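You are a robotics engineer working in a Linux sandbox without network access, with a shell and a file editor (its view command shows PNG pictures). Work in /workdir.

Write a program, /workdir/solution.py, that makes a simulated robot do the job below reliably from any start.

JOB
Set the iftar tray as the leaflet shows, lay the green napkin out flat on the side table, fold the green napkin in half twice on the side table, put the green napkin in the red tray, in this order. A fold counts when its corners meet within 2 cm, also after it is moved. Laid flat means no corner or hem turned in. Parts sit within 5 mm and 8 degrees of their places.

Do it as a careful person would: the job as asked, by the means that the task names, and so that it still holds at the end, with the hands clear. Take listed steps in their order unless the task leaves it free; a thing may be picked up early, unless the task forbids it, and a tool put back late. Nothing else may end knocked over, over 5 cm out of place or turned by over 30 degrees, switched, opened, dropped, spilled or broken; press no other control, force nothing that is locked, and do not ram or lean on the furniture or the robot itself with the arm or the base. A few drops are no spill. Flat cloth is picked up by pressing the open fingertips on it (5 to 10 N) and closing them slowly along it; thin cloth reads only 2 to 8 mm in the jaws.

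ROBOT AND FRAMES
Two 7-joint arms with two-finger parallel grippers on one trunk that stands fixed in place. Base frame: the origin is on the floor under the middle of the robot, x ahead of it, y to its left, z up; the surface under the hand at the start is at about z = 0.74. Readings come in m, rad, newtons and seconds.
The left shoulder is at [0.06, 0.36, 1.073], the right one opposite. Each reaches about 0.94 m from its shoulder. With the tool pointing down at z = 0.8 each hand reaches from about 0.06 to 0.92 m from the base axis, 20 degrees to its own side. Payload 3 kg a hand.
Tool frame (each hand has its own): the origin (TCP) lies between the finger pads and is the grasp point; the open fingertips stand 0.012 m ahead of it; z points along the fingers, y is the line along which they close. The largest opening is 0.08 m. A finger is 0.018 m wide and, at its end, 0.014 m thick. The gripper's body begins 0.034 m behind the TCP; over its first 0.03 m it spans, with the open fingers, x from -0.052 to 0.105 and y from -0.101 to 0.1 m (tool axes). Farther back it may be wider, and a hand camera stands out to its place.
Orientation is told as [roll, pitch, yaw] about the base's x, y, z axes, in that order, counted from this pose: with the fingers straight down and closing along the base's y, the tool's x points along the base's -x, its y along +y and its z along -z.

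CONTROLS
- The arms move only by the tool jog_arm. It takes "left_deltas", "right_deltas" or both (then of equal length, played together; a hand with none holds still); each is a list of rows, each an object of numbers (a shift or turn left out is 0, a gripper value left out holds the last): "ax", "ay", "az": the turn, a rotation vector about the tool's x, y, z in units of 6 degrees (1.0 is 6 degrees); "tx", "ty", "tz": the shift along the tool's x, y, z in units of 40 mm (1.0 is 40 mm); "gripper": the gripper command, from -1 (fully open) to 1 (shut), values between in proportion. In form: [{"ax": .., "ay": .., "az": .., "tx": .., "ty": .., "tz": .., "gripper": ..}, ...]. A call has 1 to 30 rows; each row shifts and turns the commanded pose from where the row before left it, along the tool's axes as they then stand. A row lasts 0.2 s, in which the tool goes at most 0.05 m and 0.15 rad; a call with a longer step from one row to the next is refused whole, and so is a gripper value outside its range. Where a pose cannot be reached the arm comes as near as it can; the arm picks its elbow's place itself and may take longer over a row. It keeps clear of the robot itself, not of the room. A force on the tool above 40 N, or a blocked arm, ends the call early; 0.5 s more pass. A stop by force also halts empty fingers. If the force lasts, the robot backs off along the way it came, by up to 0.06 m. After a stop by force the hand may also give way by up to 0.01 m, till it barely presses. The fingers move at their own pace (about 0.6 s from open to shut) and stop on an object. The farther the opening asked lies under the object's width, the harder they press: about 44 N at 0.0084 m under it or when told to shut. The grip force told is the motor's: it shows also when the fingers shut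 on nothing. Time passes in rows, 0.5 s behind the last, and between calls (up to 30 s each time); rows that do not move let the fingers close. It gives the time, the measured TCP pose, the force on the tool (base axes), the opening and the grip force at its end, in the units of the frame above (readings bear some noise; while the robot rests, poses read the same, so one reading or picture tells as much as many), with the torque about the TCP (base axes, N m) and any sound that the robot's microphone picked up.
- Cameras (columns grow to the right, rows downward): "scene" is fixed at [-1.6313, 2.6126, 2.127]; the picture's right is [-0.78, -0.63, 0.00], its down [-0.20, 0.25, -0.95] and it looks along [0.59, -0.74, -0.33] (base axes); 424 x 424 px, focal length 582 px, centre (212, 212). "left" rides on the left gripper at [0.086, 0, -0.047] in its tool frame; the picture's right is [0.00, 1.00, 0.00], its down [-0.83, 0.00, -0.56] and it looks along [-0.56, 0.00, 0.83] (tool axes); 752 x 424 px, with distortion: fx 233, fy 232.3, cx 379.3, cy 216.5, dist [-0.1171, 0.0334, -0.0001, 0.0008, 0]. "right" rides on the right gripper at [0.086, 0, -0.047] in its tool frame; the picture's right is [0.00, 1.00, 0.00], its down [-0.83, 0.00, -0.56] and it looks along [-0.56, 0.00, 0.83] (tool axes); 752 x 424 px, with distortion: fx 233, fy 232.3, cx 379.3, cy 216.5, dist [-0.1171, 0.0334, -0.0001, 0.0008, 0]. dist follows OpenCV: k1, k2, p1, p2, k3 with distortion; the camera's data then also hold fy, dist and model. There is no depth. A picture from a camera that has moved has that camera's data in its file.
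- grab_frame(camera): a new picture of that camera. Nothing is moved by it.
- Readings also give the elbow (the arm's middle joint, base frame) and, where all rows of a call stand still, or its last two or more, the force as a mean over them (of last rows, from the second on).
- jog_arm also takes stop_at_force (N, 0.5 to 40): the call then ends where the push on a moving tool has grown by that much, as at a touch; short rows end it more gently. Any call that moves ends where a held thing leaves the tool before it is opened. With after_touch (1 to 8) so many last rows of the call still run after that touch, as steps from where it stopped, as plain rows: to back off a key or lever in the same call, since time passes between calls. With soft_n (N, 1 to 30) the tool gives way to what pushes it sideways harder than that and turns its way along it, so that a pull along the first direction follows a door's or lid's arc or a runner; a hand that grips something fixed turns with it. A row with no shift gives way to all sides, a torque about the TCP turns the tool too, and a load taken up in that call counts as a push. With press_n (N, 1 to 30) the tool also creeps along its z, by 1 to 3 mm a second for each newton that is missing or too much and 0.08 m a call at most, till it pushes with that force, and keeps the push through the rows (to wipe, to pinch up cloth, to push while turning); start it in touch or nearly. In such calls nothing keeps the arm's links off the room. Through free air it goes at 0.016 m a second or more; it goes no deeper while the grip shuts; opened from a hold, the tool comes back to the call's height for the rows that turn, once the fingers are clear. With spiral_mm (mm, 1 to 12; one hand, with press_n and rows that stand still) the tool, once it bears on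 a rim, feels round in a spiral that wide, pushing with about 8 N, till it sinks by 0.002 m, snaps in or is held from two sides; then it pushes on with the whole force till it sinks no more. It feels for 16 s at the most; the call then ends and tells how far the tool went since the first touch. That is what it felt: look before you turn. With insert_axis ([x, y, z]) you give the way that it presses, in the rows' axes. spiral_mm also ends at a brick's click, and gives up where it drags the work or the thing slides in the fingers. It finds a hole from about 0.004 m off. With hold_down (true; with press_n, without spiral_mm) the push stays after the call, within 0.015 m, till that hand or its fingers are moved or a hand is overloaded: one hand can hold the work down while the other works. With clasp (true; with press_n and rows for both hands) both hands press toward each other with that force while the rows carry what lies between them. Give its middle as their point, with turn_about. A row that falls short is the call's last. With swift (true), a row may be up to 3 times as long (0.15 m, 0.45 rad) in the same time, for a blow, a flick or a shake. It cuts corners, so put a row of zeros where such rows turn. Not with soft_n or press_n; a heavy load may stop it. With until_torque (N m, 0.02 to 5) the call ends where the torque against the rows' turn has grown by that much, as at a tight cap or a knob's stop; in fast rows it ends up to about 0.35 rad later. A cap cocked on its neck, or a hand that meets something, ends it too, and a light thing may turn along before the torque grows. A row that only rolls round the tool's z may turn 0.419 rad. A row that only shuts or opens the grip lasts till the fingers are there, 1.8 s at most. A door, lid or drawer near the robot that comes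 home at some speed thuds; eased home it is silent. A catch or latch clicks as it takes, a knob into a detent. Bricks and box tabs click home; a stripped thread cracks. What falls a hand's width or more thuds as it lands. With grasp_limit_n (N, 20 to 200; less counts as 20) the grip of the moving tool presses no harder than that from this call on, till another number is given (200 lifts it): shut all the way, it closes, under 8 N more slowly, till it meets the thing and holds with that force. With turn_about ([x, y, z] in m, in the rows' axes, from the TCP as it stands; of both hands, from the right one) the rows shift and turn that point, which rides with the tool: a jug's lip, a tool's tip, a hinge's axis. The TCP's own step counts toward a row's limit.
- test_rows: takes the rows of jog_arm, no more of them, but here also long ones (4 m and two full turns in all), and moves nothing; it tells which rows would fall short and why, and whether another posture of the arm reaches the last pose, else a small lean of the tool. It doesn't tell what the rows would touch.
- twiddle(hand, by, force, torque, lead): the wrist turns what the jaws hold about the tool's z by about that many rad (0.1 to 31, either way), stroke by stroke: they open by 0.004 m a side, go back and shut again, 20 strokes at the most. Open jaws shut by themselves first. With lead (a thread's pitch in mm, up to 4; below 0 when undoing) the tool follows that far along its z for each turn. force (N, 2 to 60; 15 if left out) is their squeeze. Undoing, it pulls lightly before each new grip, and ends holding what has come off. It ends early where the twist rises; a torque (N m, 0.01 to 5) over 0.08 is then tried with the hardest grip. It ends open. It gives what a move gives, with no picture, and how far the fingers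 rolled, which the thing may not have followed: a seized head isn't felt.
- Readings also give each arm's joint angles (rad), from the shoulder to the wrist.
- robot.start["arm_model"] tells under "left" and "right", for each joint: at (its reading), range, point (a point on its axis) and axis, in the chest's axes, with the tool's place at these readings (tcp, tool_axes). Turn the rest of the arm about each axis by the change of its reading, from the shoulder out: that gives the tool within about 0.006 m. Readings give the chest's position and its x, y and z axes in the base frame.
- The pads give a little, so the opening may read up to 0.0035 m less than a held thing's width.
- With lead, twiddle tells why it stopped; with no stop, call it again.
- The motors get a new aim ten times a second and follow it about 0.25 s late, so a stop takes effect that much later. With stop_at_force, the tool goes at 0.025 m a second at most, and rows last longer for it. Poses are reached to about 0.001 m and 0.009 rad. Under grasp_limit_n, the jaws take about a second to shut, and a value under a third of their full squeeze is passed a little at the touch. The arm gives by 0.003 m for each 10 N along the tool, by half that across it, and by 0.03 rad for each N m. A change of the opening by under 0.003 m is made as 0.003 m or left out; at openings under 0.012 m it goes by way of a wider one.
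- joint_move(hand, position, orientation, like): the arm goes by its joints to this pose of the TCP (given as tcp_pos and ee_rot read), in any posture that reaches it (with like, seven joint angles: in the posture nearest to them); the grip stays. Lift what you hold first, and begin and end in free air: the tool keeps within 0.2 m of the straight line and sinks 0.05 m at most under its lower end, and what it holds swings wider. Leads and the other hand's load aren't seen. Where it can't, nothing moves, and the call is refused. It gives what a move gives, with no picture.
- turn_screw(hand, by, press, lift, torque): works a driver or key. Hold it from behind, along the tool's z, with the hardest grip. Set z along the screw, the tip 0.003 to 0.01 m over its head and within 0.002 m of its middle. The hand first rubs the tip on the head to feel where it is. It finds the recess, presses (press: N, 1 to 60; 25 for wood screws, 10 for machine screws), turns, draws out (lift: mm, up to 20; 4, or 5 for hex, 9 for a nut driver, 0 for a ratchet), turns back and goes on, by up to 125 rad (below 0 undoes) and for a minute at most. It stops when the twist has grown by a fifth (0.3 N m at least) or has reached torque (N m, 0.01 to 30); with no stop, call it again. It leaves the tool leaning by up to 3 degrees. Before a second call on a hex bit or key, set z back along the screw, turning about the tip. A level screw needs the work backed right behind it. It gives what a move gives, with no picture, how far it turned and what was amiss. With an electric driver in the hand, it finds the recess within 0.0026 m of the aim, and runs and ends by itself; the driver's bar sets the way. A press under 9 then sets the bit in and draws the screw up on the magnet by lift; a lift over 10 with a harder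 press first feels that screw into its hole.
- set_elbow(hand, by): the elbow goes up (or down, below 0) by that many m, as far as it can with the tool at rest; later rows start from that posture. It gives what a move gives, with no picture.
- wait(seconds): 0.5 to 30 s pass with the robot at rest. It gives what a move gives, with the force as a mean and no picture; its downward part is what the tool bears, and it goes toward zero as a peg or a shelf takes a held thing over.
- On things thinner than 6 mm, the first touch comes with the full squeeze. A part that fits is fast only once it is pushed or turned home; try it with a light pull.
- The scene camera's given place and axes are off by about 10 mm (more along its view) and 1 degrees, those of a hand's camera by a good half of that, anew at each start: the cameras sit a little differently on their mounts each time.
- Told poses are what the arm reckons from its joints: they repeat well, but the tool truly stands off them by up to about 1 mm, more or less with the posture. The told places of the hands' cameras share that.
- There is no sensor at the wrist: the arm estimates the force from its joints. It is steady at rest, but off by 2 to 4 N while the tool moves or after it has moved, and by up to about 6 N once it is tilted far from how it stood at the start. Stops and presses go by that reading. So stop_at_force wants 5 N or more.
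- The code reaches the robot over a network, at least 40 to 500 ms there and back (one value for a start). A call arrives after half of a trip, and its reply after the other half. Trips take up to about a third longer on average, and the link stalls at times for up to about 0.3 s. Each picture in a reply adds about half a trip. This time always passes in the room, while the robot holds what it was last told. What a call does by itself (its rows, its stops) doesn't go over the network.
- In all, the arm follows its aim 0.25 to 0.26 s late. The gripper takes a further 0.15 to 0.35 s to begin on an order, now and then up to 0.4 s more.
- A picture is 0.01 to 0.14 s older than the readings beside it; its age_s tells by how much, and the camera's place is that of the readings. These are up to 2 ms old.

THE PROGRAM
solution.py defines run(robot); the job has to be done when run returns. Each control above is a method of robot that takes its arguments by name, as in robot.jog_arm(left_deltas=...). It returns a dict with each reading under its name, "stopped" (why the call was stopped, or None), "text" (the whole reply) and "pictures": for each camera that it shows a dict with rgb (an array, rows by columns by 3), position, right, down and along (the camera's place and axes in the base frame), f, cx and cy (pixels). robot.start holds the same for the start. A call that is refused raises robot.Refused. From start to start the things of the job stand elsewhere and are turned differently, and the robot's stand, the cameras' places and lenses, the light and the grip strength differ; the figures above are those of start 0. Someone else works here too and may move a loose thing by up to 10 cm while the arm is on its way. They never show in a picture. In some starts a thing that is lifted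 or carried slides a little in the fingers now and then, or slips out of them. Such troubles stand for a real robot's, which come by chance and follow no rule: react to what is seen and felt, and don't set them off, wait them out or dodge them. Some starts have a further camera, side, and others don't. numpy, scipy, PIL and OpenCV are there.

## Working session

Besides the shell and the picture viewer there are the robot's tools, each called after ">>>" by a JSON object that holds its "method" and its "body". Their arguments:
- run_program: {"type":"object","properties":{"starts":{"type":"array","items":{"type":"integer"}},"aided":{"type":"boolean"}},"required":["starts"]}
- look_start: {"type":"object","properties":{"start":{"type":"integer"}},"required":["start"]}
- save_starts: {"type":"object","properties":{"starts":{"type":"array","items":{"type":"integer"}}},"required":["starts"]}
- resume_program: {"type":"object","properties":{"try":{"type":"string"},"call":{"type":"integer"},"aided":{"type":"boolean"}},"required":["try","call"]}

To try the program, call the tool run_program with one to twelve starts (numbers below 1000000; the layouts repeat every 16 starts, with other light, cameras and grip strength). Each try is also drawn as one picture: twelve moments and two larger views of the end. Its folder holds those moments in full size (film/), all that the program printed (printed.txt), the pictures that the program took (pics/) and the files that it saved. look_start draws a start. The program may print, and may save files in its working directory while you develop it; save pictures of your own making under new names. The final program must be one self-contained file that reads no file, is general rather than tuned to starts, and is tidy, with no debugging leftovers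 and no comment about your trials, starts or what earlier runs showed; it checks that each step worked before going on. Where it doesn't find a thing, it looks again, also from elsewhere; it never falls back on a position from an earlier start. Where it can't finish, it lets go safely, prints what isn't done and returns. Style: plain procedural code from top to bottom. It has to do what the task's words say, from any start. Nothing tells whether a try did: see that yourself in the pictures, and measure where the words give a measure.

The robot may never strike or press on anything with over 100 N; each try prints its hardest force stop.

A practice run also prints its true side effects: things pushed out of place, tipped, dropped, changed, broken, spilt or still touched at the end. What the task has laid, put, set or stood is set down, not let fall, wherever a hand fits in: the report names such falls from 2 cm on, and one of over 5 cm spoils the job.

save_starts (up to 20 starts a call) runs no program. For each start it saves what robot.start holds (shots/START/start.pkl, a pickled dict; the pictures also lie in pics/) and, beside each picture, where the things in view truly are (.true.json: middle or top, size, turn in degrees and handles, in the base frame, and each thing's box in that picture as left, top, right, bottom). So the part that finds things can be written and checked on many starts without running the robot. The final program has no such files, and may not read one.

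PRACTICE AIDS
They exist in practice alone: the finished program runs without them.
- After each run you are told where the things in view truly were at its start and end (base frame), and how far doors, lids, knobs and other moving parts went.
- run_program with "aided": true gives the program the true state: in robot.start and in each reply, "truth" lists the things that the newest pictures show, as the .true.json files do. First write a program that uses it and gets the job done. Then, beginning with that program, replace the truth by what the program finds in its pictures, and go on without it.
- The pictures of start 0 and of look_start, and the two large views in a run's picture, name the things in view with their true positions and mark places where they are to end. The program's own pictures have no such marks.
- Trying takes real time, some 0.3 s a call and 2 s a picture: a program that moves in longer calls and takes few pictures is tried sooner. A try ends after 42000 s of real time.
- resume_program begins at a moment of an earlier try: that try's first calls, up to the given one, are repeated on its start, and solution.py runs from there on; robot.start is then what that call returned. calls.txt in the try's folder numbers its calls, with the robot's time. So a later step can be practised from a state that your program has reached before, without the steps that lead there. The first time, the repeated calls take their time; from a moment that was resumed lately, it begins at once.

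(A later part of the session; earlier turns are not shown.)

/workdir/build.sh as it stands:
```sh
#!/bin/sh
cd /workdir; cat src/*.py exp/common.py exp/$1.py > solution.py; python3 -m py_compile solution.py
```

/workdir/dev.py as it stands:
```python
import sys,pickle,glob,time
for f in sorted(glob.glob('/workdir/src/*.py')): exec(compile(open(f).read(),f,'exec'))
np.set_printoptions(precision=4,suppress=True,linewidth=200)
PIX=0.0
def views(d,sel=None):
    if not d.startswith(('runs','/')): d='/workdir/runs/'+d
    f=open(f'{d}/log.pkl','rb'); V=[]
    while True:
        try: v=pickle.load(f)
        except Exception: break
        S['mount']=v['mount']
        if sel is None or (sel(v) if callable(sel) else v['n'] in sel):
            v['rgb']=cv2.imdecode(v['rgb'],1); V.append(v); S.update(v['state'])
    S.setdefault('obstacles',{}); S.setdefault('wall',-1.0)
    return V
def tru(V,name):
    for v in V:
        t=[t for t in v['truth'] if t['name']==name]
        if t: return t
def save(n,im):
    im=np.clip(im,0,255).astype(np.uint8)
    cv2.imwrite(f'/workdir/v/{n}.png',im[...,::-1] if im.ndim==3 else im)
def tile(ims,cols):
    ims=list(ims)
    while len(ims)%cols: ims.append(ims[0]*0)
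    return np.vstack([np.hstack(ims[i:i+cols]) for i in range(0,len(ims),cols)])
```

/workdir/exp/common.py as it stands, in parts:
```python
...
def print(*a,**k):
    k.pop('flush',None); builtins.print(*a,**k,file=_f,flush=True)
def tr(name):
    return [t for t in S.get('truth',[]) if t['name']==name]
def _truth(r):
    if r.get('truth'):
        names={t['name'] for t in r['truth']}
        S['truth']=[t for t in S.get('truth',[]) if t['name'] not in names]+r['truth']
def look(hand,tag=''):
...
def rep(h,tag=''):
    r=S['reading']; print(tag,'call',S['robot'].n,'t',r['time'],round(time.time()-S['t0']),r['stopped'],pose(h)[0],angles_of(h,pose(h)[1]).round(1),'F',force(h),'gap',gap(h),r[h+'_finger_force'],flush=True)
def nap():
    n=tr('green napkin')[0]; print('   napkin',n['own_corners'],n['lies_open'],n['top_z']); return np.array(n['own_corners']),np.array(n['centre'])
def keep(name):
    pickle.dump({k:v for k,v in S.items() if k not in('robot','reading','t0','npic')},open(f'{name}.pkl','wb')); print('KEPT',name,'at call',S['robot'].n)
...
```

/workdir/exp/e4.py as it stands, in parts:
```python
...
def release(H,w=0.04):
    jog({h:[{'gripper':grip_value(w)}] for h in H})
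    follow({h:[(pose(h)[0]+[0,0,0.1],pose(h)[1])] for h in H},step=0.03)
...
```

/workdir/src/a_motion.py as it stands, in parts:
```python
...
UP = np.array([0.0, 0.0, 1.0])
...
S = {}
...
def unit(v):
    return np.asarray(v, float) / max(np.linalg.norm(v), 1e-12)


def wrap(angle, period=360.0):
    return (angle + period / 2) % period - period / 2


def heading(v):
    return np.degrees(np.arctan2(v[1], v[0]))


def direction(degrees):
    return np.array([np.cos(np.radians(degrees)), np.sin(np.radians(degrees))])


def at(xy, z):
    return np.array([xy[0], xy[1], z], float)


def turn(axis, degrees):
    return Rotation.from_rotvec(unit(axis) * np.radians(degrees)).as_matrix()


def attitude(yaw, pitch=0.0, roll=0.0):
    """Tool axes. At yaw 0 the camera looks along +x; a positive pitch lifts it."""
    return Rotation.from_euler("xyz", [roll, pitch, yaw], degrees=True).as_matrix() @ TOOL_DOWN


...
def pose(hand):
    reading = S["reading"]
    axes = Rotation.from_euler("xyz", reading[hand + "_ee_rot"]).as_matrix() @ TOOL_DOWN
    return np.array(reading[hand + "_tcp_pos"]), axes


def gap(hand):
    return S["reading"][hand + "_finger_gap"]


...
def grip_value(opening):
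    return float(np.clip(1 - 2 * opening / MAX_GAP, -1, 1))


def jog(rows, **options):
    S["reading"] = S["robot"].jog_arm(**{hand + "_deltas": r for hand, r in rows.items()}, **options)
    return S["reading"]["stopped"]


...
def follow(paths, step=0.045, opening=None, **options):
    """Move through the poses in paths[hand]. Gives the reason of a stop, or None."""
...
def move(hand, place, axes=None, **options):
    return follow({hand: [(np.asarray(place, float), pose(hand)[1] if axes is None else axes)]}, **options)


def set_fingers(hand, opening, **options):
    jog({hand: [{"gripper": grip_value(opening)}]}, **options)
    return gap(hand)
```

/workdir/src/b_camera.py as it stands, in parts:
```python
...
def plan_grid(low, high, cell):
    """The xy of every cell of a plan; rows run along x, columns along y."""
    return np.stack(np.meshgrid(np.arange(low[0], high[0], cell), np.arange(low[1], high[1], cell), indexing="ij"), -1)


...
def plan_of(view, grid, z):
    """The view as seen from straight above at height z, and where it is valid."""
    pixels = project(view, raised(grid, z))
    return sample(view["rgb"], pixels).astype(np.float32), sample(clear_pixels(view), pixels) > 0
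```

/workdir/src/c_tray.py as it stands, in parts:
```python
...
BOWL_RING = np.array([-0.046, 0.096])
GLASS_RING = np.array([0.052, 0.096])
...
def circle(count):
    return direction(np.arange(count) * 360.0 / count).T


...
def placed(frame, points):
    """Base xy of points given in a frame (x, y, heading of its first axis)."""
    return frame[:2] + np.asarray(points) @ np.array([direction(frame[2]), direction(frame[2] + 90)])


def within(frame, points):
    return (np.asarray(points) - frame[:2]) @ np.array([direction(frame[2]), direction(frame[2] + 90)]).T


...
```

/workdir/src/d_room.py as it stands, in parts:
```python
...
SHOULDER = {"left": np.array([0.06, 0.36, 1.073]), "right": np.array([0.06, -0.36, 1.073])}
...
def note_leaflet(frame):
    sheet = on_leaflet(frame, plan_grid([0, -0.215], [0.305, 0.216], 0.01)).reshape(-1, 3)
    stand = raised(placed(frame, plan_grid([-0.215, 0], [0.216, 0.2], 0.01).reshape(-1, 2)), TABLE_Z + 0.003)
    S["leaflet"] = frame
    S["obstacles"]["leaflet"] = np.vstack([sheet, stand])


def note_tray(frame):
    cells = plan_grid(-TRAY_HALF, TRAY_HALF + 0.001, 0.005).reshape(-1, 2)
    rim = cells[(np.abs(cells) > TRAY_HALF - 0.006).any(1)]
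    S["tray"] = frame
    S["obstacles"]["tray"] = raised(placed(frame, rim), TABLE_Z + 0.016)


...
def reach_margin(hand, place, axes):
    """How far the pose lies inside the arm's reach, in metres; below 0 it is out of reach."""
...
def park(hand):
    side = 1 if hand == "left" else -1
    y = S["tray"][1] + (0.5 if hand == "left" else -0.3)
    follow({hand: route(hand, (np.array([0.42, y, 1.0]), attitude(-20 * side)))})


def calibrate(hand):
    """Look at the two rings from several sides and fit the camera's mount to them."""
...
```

View /workdir/v/a.png

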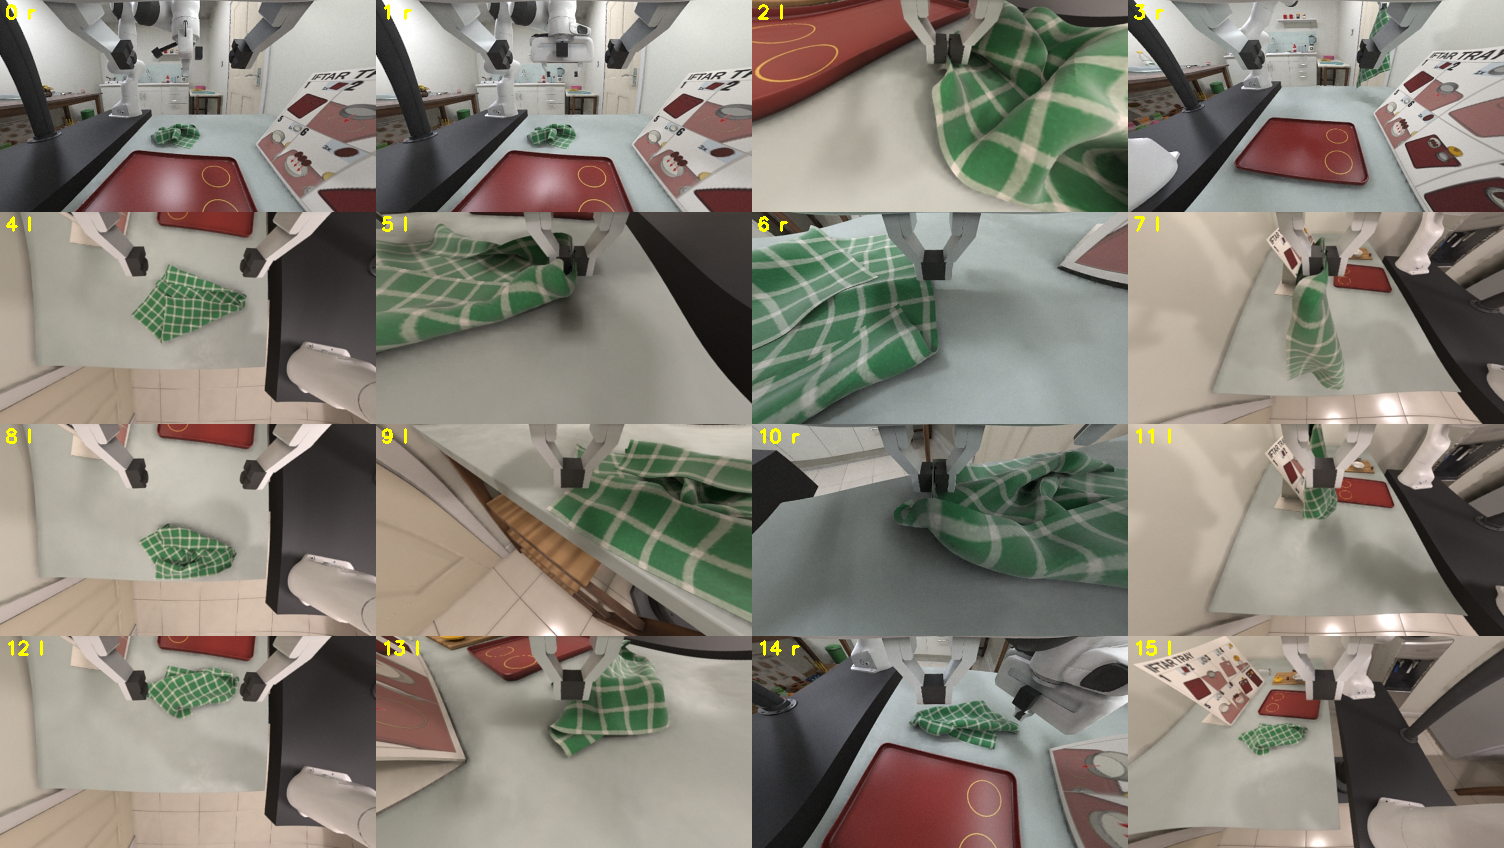

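```bash
cd /workdir && for s in 0 1 2 6 7 9 11; do echo == $s; grep -E "closed|stopped in" runs/006_start$s/log.txt | cut -c1-200 | sed -e 's/call.*None//' | head -6; done; python3 - <<'E'
from dev import *
ims=[]
V=views('006_start4',[0,1])
for v in V: ims.append(cv2.resize(v['rgb'][::-1,::-1][0:150,270:470],(400,300),interpolation=cv2.INTER_CUBIC))
for s in (0,1,2,4,6,7,9,11):
  for v in views(f'006_start{s}',lambda v:v['tag']=='survey')[:2 if s in(0,1,6,7,9,4) else 1]:
    n=tru([v],'green napkin')[0]; c=np.array(n['centre'][:2])
    g=plan_grid(c-[0.26,0.195],c+[0.26,0.195],0.0013)[:400,:300]; im=plan_of(v,g,0.743)[0].transpose(1,0,2).copy()
    for k in n['own_corners']: cv2.circle(im,tuple(((k[:2]-g[0,0])/0.0013).astype(int).tolist()),5,(255,0,0),1)
    cv2.putText(im,f"{s} {v['n']}",(5,18),0,0.6,(255,255,0),2); ims.append(im)
save('a',tile(ims,4))
E
```

```text
== 0
closed  [ 0.6666 -0.0875  0.7533] [-152.2   -0.1    0.5] F [-0.7  1.2  7.2] gap 0.0023 5.1
closed  [0.537  0.2533 0.7536] [-16.4  -0.4  -0. ] F [ 1.4 -1.   5. ] gap 0.0012 1.0
closed  [0.6477 0.0698 0.7528] [77.5 -0.2 -0.3] F [-1.7  1.1  7.6] gap 0.0023 7.9
== 1
closed  [ 0.586  -0.1023  0.7536] [-147.5   -0.3    0.1] F [-0.8  0.   6.7] gap 0.002 27.0
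closed  [0.3071 0.1376 0.7535] [-80.8   0.    0.3] F [-0.5 -0.4  6. ] gap 0.0 20.7
closed  [0.5144 0.0082 0.7533] [13.5 -0.3 -0. ] F [ 0.7 -3.3  8.1] gap 0.002 9.8
== 2
closed  [ 0.6349 -0.1236  0.7674] [-50.5  -0.3  -0.2] F [-0.8 -1.8  5.7] gap 0.0 20.8
== 6
closed  [0.4705 0.0747 0.7535] [-41.9  -0.4   0.3] F [-1.   1.1  7.1] gap 0.0018 11.4
closed  [0.6081 0.1979 0.7574] [-86.    0.2   0. ] F [ 0.2 -1.3  1.4] gap 0.0 24.0
closed  [0.4284 0.0802 0.8108] [148.4   0.    0.1] F [0.3 0.2 1.5] gap 0.0 23.7
closed  [0.6077 0.1944 0.7539] [-82.7  -0.4   0.1] F [-3.3 -0.7  5.9] gap 0.0021 15.3
closed  [0.4298 0.1086 0.7535] [156.9   0.   -0.4] F [3.  0.7 6.9] gap 0.0024 5.1
closed  [0.6054 0.3303 0.7538] [-39.   -0.2  -0.1] F [-2.   0.1  8.8] gap 0.0028 3.6
== 7
closed  [0.479  0.0281 0.7532] [-63.   -0.2   0.1] F [-1.  -0.2  6.1] gap 0.0019 10.1
closed  [0.6348 0.244  0.7529] [-107.4    0.3    0.1] F [-1.4  0.4  7.1] gap 0.0025 3.8
closed  [0.4563 0.1385 0.7542] [158.5   0.3  -0.7] F [-1.4 -0.2  6.2] gap 0.0021 13.8
closed  [0.395  0.3185 0.7534] [-131.     0.     0.1] F [0.5 1.8 5.8] gap 0.0017 0.5
closed  [0.4168 0.0936 0.7545] [137.2   0.2  -0.2] F [-1.5 -0.2  6.8] gap 0.0032 10.4
closed  [0.5472 0.1265 0.772 ] [-57.6  -0.1   0.3] F [ 0.7  2.  -0.9] gap 0.0 23.6
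== 9
closed  [0.5094 0.2345 0.7538] [-116.3   -0.2    0. ] F [ 0.8 -1.1  6.9] gap 0.0024 5.5
closed  [0.6563 0.4444 0.7539] [-93.2   0.   -0.3] F [ 1.6 -2.1  7.5] gap 0.002 34.9
closed  [0.4878 0.3206 0.7544] [ 0.2 -4.7  7.7] F [ 0.5 -1.3  6.8] gap 0.0017 34.9
closed  [0.392  0.5277 0.7538] [-128.9    0.1    0.2] F [ 3.2 -0.3  7.4] gap 0.0 2.1
closed  [0.4469 0.3257 0.7537] [149.1   0.1  -3.3] F [-0.2 -0.7  6.7] gap 0.0023 6.3
== 11
    ! 9 jog_arm stops so far: 1, the hardest at 40 N | stopped in row 4 (left hand): the force on the tool passed its limit at 40 N (the readings are from after the stop); the commanded pose is now th
closed call 9 t 15.5 53 stopped in row 4 (left hand): the force on the tool passed its limit at 40 N (the readings are from after the stop); the commanded pose is now the measured one [ 0.5818 -0.0547
    ! 23 jog_arm stops so far: 2, the hardest at 57 N | stopped in row 2 (right hand): the force on the tool passed its limit at 57 N (the readings are from after the stop); the commanded pose is now 
closed  [0.4305 0.0035 0.7547] [-82.9  -0.2   0.1] F [-0.2 -0.6  7. ] gap 0.0018 34.0
closed  [ 0.5967 -0.0525  0.7538] [33.2  0.4  1.1] F [ 2.2 -1.7  5.4] gap 0.0 25.3
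    ! 29 jog_arm stops so far: 3, the hardest at 63 N | stopped in row 4 (left hand): the force on the tool passed its limit at 63 N (the readings are from after the stop) (hand on the other arm); the
```

View /workdir/v/a.png

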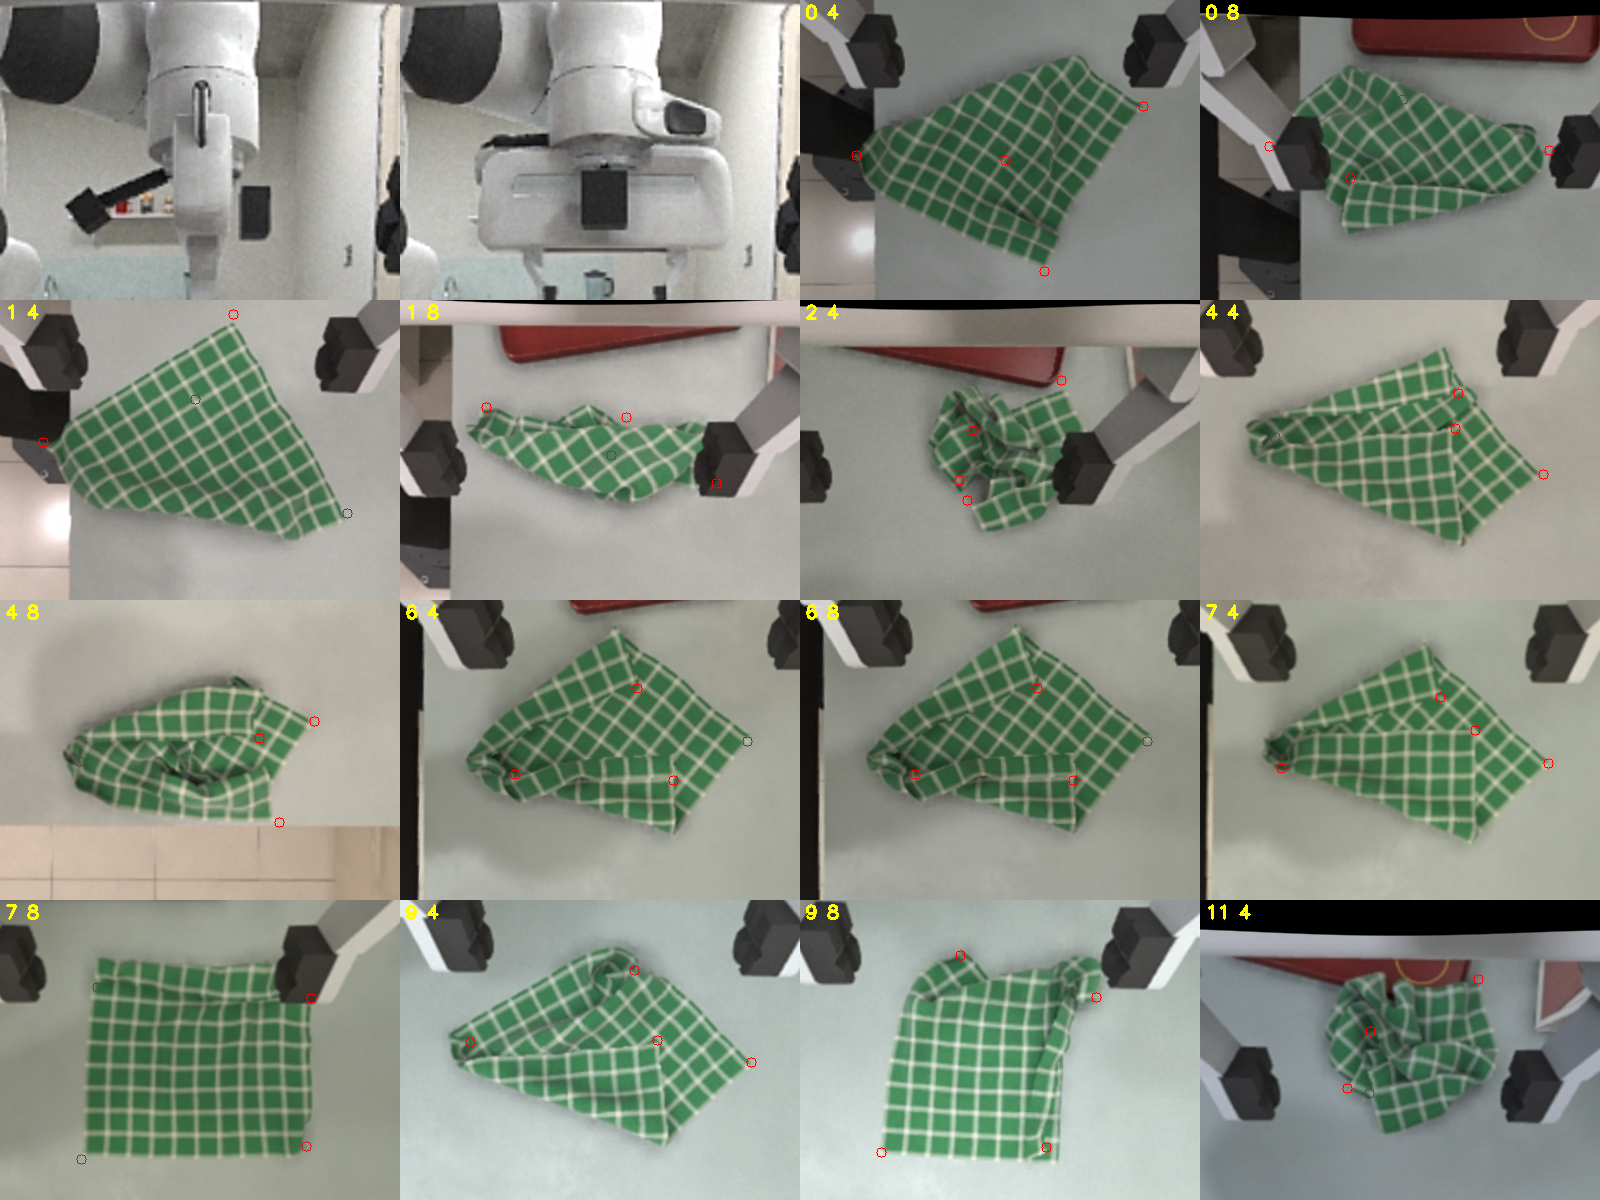

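```bash
cd /workdir
cat > exp/e5.py <<'E'
import os
def within_reach(hand, place, axes):
    outward = unit(at(place - SHOULDER[hand], 0))
    options=[turn(np.cross(outward, UP), lean) @ axes for lean in sorted(range(-45,46,3),key=abs)]
    return next((a for a in options if reach_margin(hand, place, a) > 0), axes)
def P(h,p,A): p=np.array(p,float); return (p,within_reach(h,p,A))
def pinch(h,xy,yaw,w,how,n=7):
    A=attitude(-80+wrap(yaw+80,180))
    follow({h:[P(h,at(xy,0.80),A)]},opening=w)
    follow({h:[P(h,at(xy,0.756),A)]},step=0.02)
    if how=='fast': jog({h:[{}]*4+[{'gripper':1},{}]},press_n=n)
    if how=='limit': jog({h:[{}]*4+[{'gripper':1},{}]},press_n=n,grasp_limit_n=40)
    if how=='steps': jog({h:[{}]*4+[{'gripper':grip_value(o)} for o in np.arange(w-0.006,0.005,-0.006)]+[{'gripper':1},{}]},press_n=n)
    z=pose(h)[0][2]
    return z
def cloth(start):
    h='left'; tb=tr('side table')[0]['top']; Y=tb[1]+0.61-0.225; X=0.5
    C,N=nap(); c=C[3,:2]; d=unit(N[:2]-c)
    move('right',[0.45,Y-0.55,1.0],attitude(60))
    move(h,at(c,0.95))
    pinch(h,c+0.025*d,heading(d)+90,0.04,'steps'); rep(h)
    A=pose(h)[1]; A2=turn(UP,180-heading(d))@A
    follow({h:[P(h,at(pose(h)[0]+[-0.03,0.05,0],0.95),A),P(h,[0.4,Y,1.18],A2)]+[P(h,[x,Y,z],A2) for x,z in((0.42,1.14),(0.62,0.92),(0.75,0.8),(0.8,0.762))]},step=0.035); rep(h,'laid')
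    set_fingers(h,0.04); move(h,pose(h)[0]+[0,0,0.1]); move(h,[0.55,Y,0.95]); look(h); nap()
    how,n={4:('fast',7),20:('limit',7),1:('steps',7),17:('fast',10)}[start]
    for mode,a,b,w in [('diag',.012,0,.03),('diag',.02,0,.02),('perp',.02,0,.02),('hem',.012,.012,.03),('hem',.02,.01,.024),('diag',.005,0,.03),('perp',.013,0,.016),('diag',.025,0,.04)]:
        C=np.array(tr('green napkin')[0]['own_corners']); c=C[1,:2]; d=unit(C[3,:2]-c)
        if mode=='hem': u=direction(heading(d)+45); xy=c+a*u+b*direction(heading(d)-45); yaw=heading(u)+90
        else: xy=c+a*d; yaw=heading(d)+(90 if mode=='diag' else 0)
        z=pinch(h,xy,yaw,w,how,n); g=gap(h)
        move(h,at(xy+0.02*d,0.8),step=0.02); look(h,'test'); k=np.array(tr('green napkin')[0]['own_corners'][1])-pose(h)[0]
        print('TEST',how,n,mode,a,b,w,'z',z,'gap',g,gap(h),S['reading']['left_finger_force'],'corner out/side/z',np.round([-k[:2]@d,k[:2]@[-d[1],d[0]],k[2]],3),end=' ')
        move(h,at(xy,0.757),step=0.02); set_fingers(h,w); move(h,at(xy,0.83)); r=S['robot'].grab_frame(camera=h); _truth(r)
        print('after',np.round(np.array(tr('green napkin')[0]['own_corners'][1])-at(c,0.74),3))
def info(n):
    for t in tr(n): print('   ',n,t['centre'],t['yaw'],t['tilt'],'in tray',np.round(within(S['tray'],t['centre'][:2]),4))
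def carry(n,p,A,w,q,B,w2,hover=0.02,zc=0.88,limit=25):
    h='right'; p=np.array(p); q=np.array(q)
    follow({h:[(at(p-0.06*A[:,2],max(zc,p[2]+0.06)),A),(p-0.045*A[:,2],A)]},opening=w); look(h,'over '+n)
    move(h,p,A,step=0.02); rep(h,'down'); set_fingers(h,0,grasp_limit_n=limit); rep(h,'shut')
    follow({h:[(at(p,zc),A),(at(q,zc),B),(q+[0,0,hover],B)]}); look(h,'hover '+n); rep(h); info(n)
    move(h,q,B,step=0.007); rep(h,'set'); set_fingers(h,w2); follow({h:[(q-0.06*B[:,2],B),(at(q-0.06*B[:,2],max(zc,q[2]+0.06)),B)]},step=0.03); look(h,'after '+n); info(n)
def tray(start):
    h='right'; T=[t for t in tr('red tray') if 'centre' in t][0]; note_tray(np.r_[T['centre'][:2],T['yaw']])
    L=tr('iftar tray leaflet')[0]; note_leaflet(np.r_[placed(np.r_[L['centre'][:2],L['yaw']],[0,-0.096]),L['yaw']])
    park('left'); note_tray(calibrate(h)); F=S['tray']; G=placed(F,GLASS_RING); B=placed(F,BOWL_RING)
    c=lambda n:np.array(tr(n)[0]['centre']); A=attitude(90)
    move(h,at(pose(h)[0],0.98))
    if start==2:
        carry('steel coaster',c('steel coaster')+[0,0,0.007],A,0.08,at(G,0.744+0.015),A,0.075)
        carry('tea glass',c('tea glass')+[0,0,0.034],A,0.08,at(G,0.747+0.078),A,0.075,0.03,0.92)
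        carry('glass cover',c('glass cover')+[0,0,0.012],A,0.04,at(G,0.835+0.023),A,0.04,0.02,0.9)
        move(h,[0.45,-0.4,0.95]); o=direction(F[2]+180); R=attitude(F[2]-90)
        carry('date bowl',at(c('date bowl')[:2]+0.039*o,0.75+0.026),R,0.03,at(B+0.039*o,0.744+0.026),R,0.02,0.02,0.92)
    else:
        g=tr('tea glass')[0]; hd=g['yaw']+90; E=placed(F,[0,-0.03])
        carry('tea glass',c('tea glass')+[0,0,0.006],attitude(hd),0.08,at(E,0.744+0.0265+0.006),attitude(hd),0.078,0.02,0.86)
        g=tr('tea glass')[0]; hd=g['yaw']+90; ax=unit(at(direction(hd),0.057)); A=attitude(hd,55); R=turn(np.cross(ax,UP),86.7)
        carry('tea glass',c('tea glass')+ax*0.03,A,0.08,at(E+direction(hd)*0.05,0.744+0.074),R@A,0.078,0.02,0.88)
    keep('s')
def main(robot):
    start=int(os.getcwd().split('start')[-1])
    if start in (2,36): tray(start)
    else: cloth(start)
    if start==36:
        move('right',[0.45,-0.3,1.0],attitude(90,-45)); move('left',[0.45,0.08,1.0],attitude(70)); look('right','hand')
E
./build.sh e5
```

```text
(no output)
```

>>> {"method": "run_program", "body": {"starts": [4,20,1,17,2,36], "aided": true}}

```text
start 4: the program ran to its end; ended at 151 s after 83 calls; force stops 0; side effects: none; picture: runs/007_start4/film.png
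truly, at the start (base frame, m): red tray middle [0.424, -0.219, 0.748], turned -97.0 degrees; steel coaster middle [0.376, -0.582, 0.758], turned 56.0 degrees; tea glass middle [0.663, -0.561, 0.767], turned -85.0 degrees; glass cover middle [0.543, -0.46, 0.766], turned -90.0 degrees; date bowl middle [0.398, -0.469, 0.762], turned -90.0 degrees; date middle [0.294, -0.461, 0.759], turned -115.0 degrees; date middle [0.449, -0.606, 0.749], turned 149.0 degrees; date middle [0.479, -0.473, 0.759], turned 92.0 degrees; green napkin middle [0.398, 0.035, 0.757], its own corners [[0.36, 0.022, 0.741], [0.319, 0.079, 0.743], [0.37, 0.103, 0.759], [0.468, -0.062, 0.741]], 31% lying open; side table top [0.625, -0.265, 0.74], turned -90.0 degrees; red tray top [0.369, -0.213, 0.744], turned -97.0 degrees; wooden board middle [0.433, -0.504, 0.745], turned -90.0 degrees; iftar tray leaflet middle [0.768, -0.273, 0.873], turned -100.0 degrees
truly, at the end (base frame, m): red tray middle [0.424, -0.219, 0.748], turned -97.0 degrees; steel coaster middle [0.376, -0.582, 0.758], turned 56.0 degrees; tea glass middle [0.663, -0.561, 0.767], turned -85.0 degrees; glass cover middle [0.543, -0.46, 0.766], turned -90.0 degrees; date bowl middle [0.398, -0.469, 0.762], turned -90.0 degrees; date middle [0.294, -0.461, 0.759], turned -115.0 degrees; date middle [0.449, -0.606, 0.749], turned 149.0 degrees; date middle [0.479, -0.473, 0.759], turned 92.0 degrees; green napkin middle [0.581, 0.153, 0.745], its own corners [[0.594, 0.03, 0.741], [0.398, 0.21, 0.741], [0.571, 0.103, 0.741], [0.784, 0.157, 0.741]], 68% lying open; side table top [0.625, -0.265, 0.74], turned -90.0 degrees; red tray top [0.369, -0.213, 0.744], turned -97.0 degrees; wooden board middle [0.433, -0.504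, 0.745], turned -90.0 degrees; iftar tray leaflet middle [0.768, -0.273, 0.873], turned -100.0 degrees

start 20: the program ran to its end; ended at 124 s after 83 calls; force stops 0; side effects: none; picture: runs/007_start20/film.png
truly, at the start (base frame, m): red tray middle [0.424, -0.219, 0.748], turned -97.0 degrees; steel coaster middle [0.376, -0.582, 0.758], turned 56.0 degrees; tea glass middle [0.663, -0.561, 0.767], turned -85.0 degrees; glass cover middle [0.543, -0.46, 0.766], turned -90.0 degrees; date bowl middle [0.398, -0.469, 0.762], turned -90.0 degrees; date middle [0.294, -0.461, 0.759], turned -115.0 degrees; date middle [0.449, -0.606, 0.749], turned 149.0 degrees; date middle [0.479, -0.473, 0.759], turned 92.0 degrees; green napkin middle [0.398, 0.035, 0.757], its own corners [[0.36, 0.022, 0.741], [0.319, 0.079, 0.743], [0.37, 0.103, 0.759], [0.468, -0.062, 0.741]], 31% lying open; side table top [0.625, -0.265, 0.74], turned -90.0 degrees; red tray top [0.369, -0.213, 0.744], turned -97.0 degrees; wooden board middle [0.433, -0.504, 0.745], turned -90.0 degrees; iftar tray leaflet middle [0.768, -0.273, 0.873], turned -100.0 degrees
truly, at the end (base frame, m): red tray middle [0.424, -0.219, 0.748], turned -97.0 degrees; steel coaster middle [0.376, -0.582, 0.758], turned 56.0 degrees; tea glass middle [0.663, -0.561, 0.767], turned -85.0 degrees; glass cover middle [0.543, -0.46, 0.766], turned -90.0 degrees; date bowl middle [0.398, -0.469, 0.762], turned -90.0 degrees; date middle [0.294, -0.461, 0.759], turned -115.0 degrees; date middle [0.449, -0.606, 0.749], turned 149.0 degrees; date middle [0.479, -0.473, 0.759], turned 92.0 degrees; green napkin middle [0.612, 0.147, 0.749], its own corners [[0.625, 0.0, 0.741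], [0.441, 0.231, 0.741], [0.638, 0.149, 0.74], [0.8, 0.149, 0.741]], 51% lying open; side table top [0.625, -0.265, 0.74], turned -90.0 degrees; red tray top [0.369, -0.213, 0.744], turned -97.0 degrees; wooden board middle [0.433, -0.504, 0.745], turned -90.0 degrees; iftar tray leaflet middle [0.768, -0.273, 0.873], turned -100.0 degrees

start 1: the program ran to its end; ended at 147 s after 83 calls; force stops 0; side effects: none; picture: runs/007_start1/film.png
truly, at the start (base frame, m): red tray middle [0.529, -0.245, 0.748], turned -99.0 degrees; steel coaster middle [0.523, -0.606, 0.755], turned 19.0 degrees; tea glass middle [0.67, -0.584, 0.794], turned -171.0 degrees; glass cover middle [0.64, -0.466, 0.766], turned -90.0 degrees; date bowl middle [0.539, -0.449, 0.762], turned 81.0 degrees; date middle [0.387, -0.608, 0.753], turned 82.0 degrees; date middle [0.45, -0.442, 0.759], turned 133.0 degrees; date middle [0.412, -0.56, 0.759], turned 8.0 degrees; green napkin middle [0.53, -0.015, 0.754], its own corners [[0.491, -0.026, 0.741], [0.456, 0.033, 0.757], [0.534, 0.103, 0.77], [0.599, -0.123, 0.741]], 36% lying open; side table top [0.725, -0.265, 0.74], turned -90.0 degrees; red tray top [0.475, -0.237, 0.744], turned -99.0 degrees; wooden board middle [0.53, -0.51, 0.745], turned -90.0 degrees; iftar tray leaflet middle [0.834, -0.257, 0.873], turned -86.0 degrees
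truly, at the end (base frame, m): red tray middle [0.529, -0.245, 0.748], turned -99.0 degrees; steel coaster middle [0.523, -0.606, 0.755], turned 19.0 degrees; tea glass middle [0.67, -0.584, 0.794], turned -171.0 degrees; glass cover middle [0.64, -0.466, 0.766], turned -90.0 degrees; date bowl middle [0.539, -0.449, 0.762], turned 81.0 degrees; date middle [0.387, -0.608, 0.753], turned 82.0 degrees; date middle [0.45, -0.442, 0.759], turned 133.0 degrees; date middle [0.412, -0.56, 0.759], turned 8.0 degrees; green napkin middle [0.59, 0.121, 0.743], its own corners [[0.604, -0.076, 0.741], [0.404, 0.128, 0.741], [0.508, 0.14, 0.744], [0.787, 0.154, 0.741]], 76% lying open; side table top [0.725, -0.265, 0.74], turned -90.0 degrees; red tray top [0.475, -0.237, 0.744], turned -99.0 degrees; wooden board middle [0.53, -0.51, 0.745], turned -90.0 degrees

start 17: the program ran to its end; ended at 143 s after 83 calls; force stops 0; side effects: none; picture: runs/007_start17/film.png
truly, at the start (base frame, m): red tray middle [0.529, -0.245, 0.748], turned -99.0 degrees; steel coaster middle [0.523, -0.606, 0.755], turned 19.0 degrees; tea glass middle [0.67, -0.584, 0.794], turned -171.0 degrees; glass cover middle [0.64, -0.466, 0.766], turned -90.0 degrees; date bowl middle [0.539, -0.449, 0.762], turned 81.0 degrees; date middle [0.387, -0.608, 0.753], turned 82.0 degrees; date middle [0.45, -0.442, 0.759], turned 133.0 degrees; date middle [0.412, -0.56, 0.759], turned 8.0 degrees; green napkin middle [0.53, -0.015, 0.754], its own corners [[0.491, -0.026, 0.741], [0.456, 0.033, 0.757], [0.534, 0.103, 0.77], [0.599, -0.123, 0.741]], 36% lying open; side table top [0.725, -0.265, 0.74], turned -90.0 degrees; red tray top [0.475, -0.237, 0.744],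 turned -99.0 degrees; wooden board middle [0.53, -0.51, 0.745], turned -90.0 degrees; iftar tray leaflet middle [0.834, -0.257, 0.873], turned -86.0 degrees
truly, at the end (base frame, m): red tray middle [0.529, -0.245, 0.748], turned -99.0 degrees; steel coaster middle [0.523, -0.606, 0.755], turned 19.0 degrees; tea glass middle [0.67, -0.584, 0.794], turned -171.0 degrees; glass cover middle [0.64, -0.466, 0.766], turned -90.0 degrees; date bowl middle [0.539, -0.449, 0.762], turned 81.0 degrees; date middle [0.387, -0.608, 0.753], turned 82.0 degrees; date middle [0.45, -0.442, 0.759], turned 133.0 degrees; date middle [0.412, -0.56, 0.759], turned 8.0 degrees; green napkin middle [0.59, 0.147, 0.75], its own corners [[0.56, 0.095, 0.741], [0.469, 0.174, 0.741], [0.536, 0.19, 0.741], [0.771, 0.134, 0.741]], 41% lying open; side table top [0.725, -0.265, 0.74], turned -90.0 degrees; red tray top [0.475, -0.237, 0.744], turned -99.0 degrees; wooden board middle [0.53, -0.51, 0.745], turned -90.0 degrees

start 2: the program ran to its end; ended at 85 s after 49 calls; force stops 0; side effects: none; picture: runs/007_start2/film.png
truly, at the start (base frame, m): red tray middle [0.491, -0.283, 0.748], turned 102.0 degrees; steel coaster middle [0.521, -0.588, 0.758], turned -90.0 degrees; tea glass middle [0.643, -0.659, 0.784], turned -54.0 degrees; glass cover middle [0.606, -0.502, 0.766], turned -90.0 degrees; date bowl middle [0.461, -0.51, 0.762], turned -90.0 degrees; date middle [0.361, -0.479, 0.759], turned -97.0 degrees; date middle [0.315, -0.603, 0.749], turned 70.0 degrees; date middle [0.44, -0.61, 0.759], turned -28.0 degrees; green napkin middle [0.574, -0.048, 0.755], its own corners [[0.54, -0.073, 0.741], [0.521, -0.008, 0.787], [0.532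, 0.018, 0.747], [0.651, -0.141, 0.741]], 30% lying open; side table top [0.675, -0.315, 0.74], turned -90.0 degrees; red tray top [0.544, -0.272, 0.744], turned 102.0 degrees; wooden board middle [0.496, -0.546, 0.745], turned -90.0 degrees; iftar tray leaflet middle [0.812, -0.317, 0.873], turned -97.0 degrees
truly, at the end (base frame, m): red tray middle [0.491, -0.283, 0.748], turned 102.0 degrees; steel coaster middle [0.384, -0.256, 0.752], turned -90.0 degrees; tea glass middle [0.385, -0.256, 0.792], turned -54.0 degrees; glass cover middle [0.385, -0.255, 0.846], turned -91.0 degrees; date bowl middle [0.407, -0.35, 0.756], turned -90.0 degrees; date middle [0.361, -0.479, 0.759], turned -97.0 degrees; date middle [0.315, -0.603, 0.749], turned 70.0 degrees; date middle [0.44, -0.611, 0.759], turned -28.0 degrees; green napkin middle [0.574, -0.048, 0.755], its own corners [[0.54, -0.073, 0.741], [0.521, -0.008, 0.787], [0.532, 0.018, 0.747], [0.651, -0.141, 0.741]], 30% lying open; side table top [0.675, -0.315, 0.74], turned -90.0 degrees; red tray top [0.544, -0.272, 0.744], turned 102.0 degrees; wooden board middle [0.496, -0.546, 0.745], turned -90.0 degrees; iftar tray leaflet middle [0.812, -0.317, 0.873], turned -97.0 degrees

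start 36: the program ran to its end; ended at 59 s after 33 calls; force stops 0; side effects: none; picture: runs/007_start36/film.png
truly, at the start (base frame, m): red tray middle [0.424, -0.219, 0.748], turned -97.0 degrees; steel coaster middle [0.376, -0.582, 0.758], turned 56.0 degrees; tea glass middle [0.663, -0.562, 0.767], turned -85.0 degrees; glass cover middle [0.543, -0.46, 0.766], turned -90.0 degrees; date bowl middle [0.398, -0.469, 0.762], turned -90.0 degrees; date middle [0.294, -0.461, 0.759], turned -115.0 degrees; date middle [0.449, -0.606, 0.749], turned 149.0 degrees; date middle [0.479, -0.473, 0.759], turned 92.0 degrees; green napkin middle [0.398, 0.035, 0.757], its own corners [[0.36, 0.022, 0.741], [0.319, 0.079, 0.743], [0.37, 0.103, 0.759], [0.468, -0.063, 0.741]], 31% lying open; side table top [0.625, -0.265, 0.74], turned -90.0 degrees; red tray top [0.369, -0.213, 0.744], turned -97.0 degrees; wooden board middle [0.433, -0.505, 0.745], turned -90.0 degrees; iftar tray leaflet middle [0.768, -0.273, 0.873], turned -100.0 degrees
truly, at the end (base frame, m): red tray middle [0.424, -0.22, 0.748], turned -97.0 degrees; steel coaster middle [0.376, -0.582, 0.758], turned 56.0 degrees; tea glass middle [0.445, -0.209, 0.788], turned -59.0 degrees; glass cover middle [0.543, -0.46, 0.766], turned -90.0 degrees; date bowl middle [0.398, -0.469, 0.762], turned -90.0 degrees; date middle [0.294, -0.461, 0.759], turned -115.0 degrees; date middle [0.479, -0.473, 0.759], turned 92.0 degrees; green napkin middle [0.398, 0.035, 0.757], its own corners [[0.36, 0.022, 0.741], [0.319, 0.079, 0.743], [0.37, 0.103, 0.759], [0.468, -0.063, 0.741]], 31% lying open; side table top [0.625, -0.265, 0.74], turned -90.0 degrees; red tray top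 [0.369, -0.213, 0.744], turned -97.0 degrees; wooden board middle [0.433, -0.505, 0.745], turned -90.0 degrees; iftar tray leaflet middle [0.768, -0.273, 0.873], turned -100.0 degrees
```

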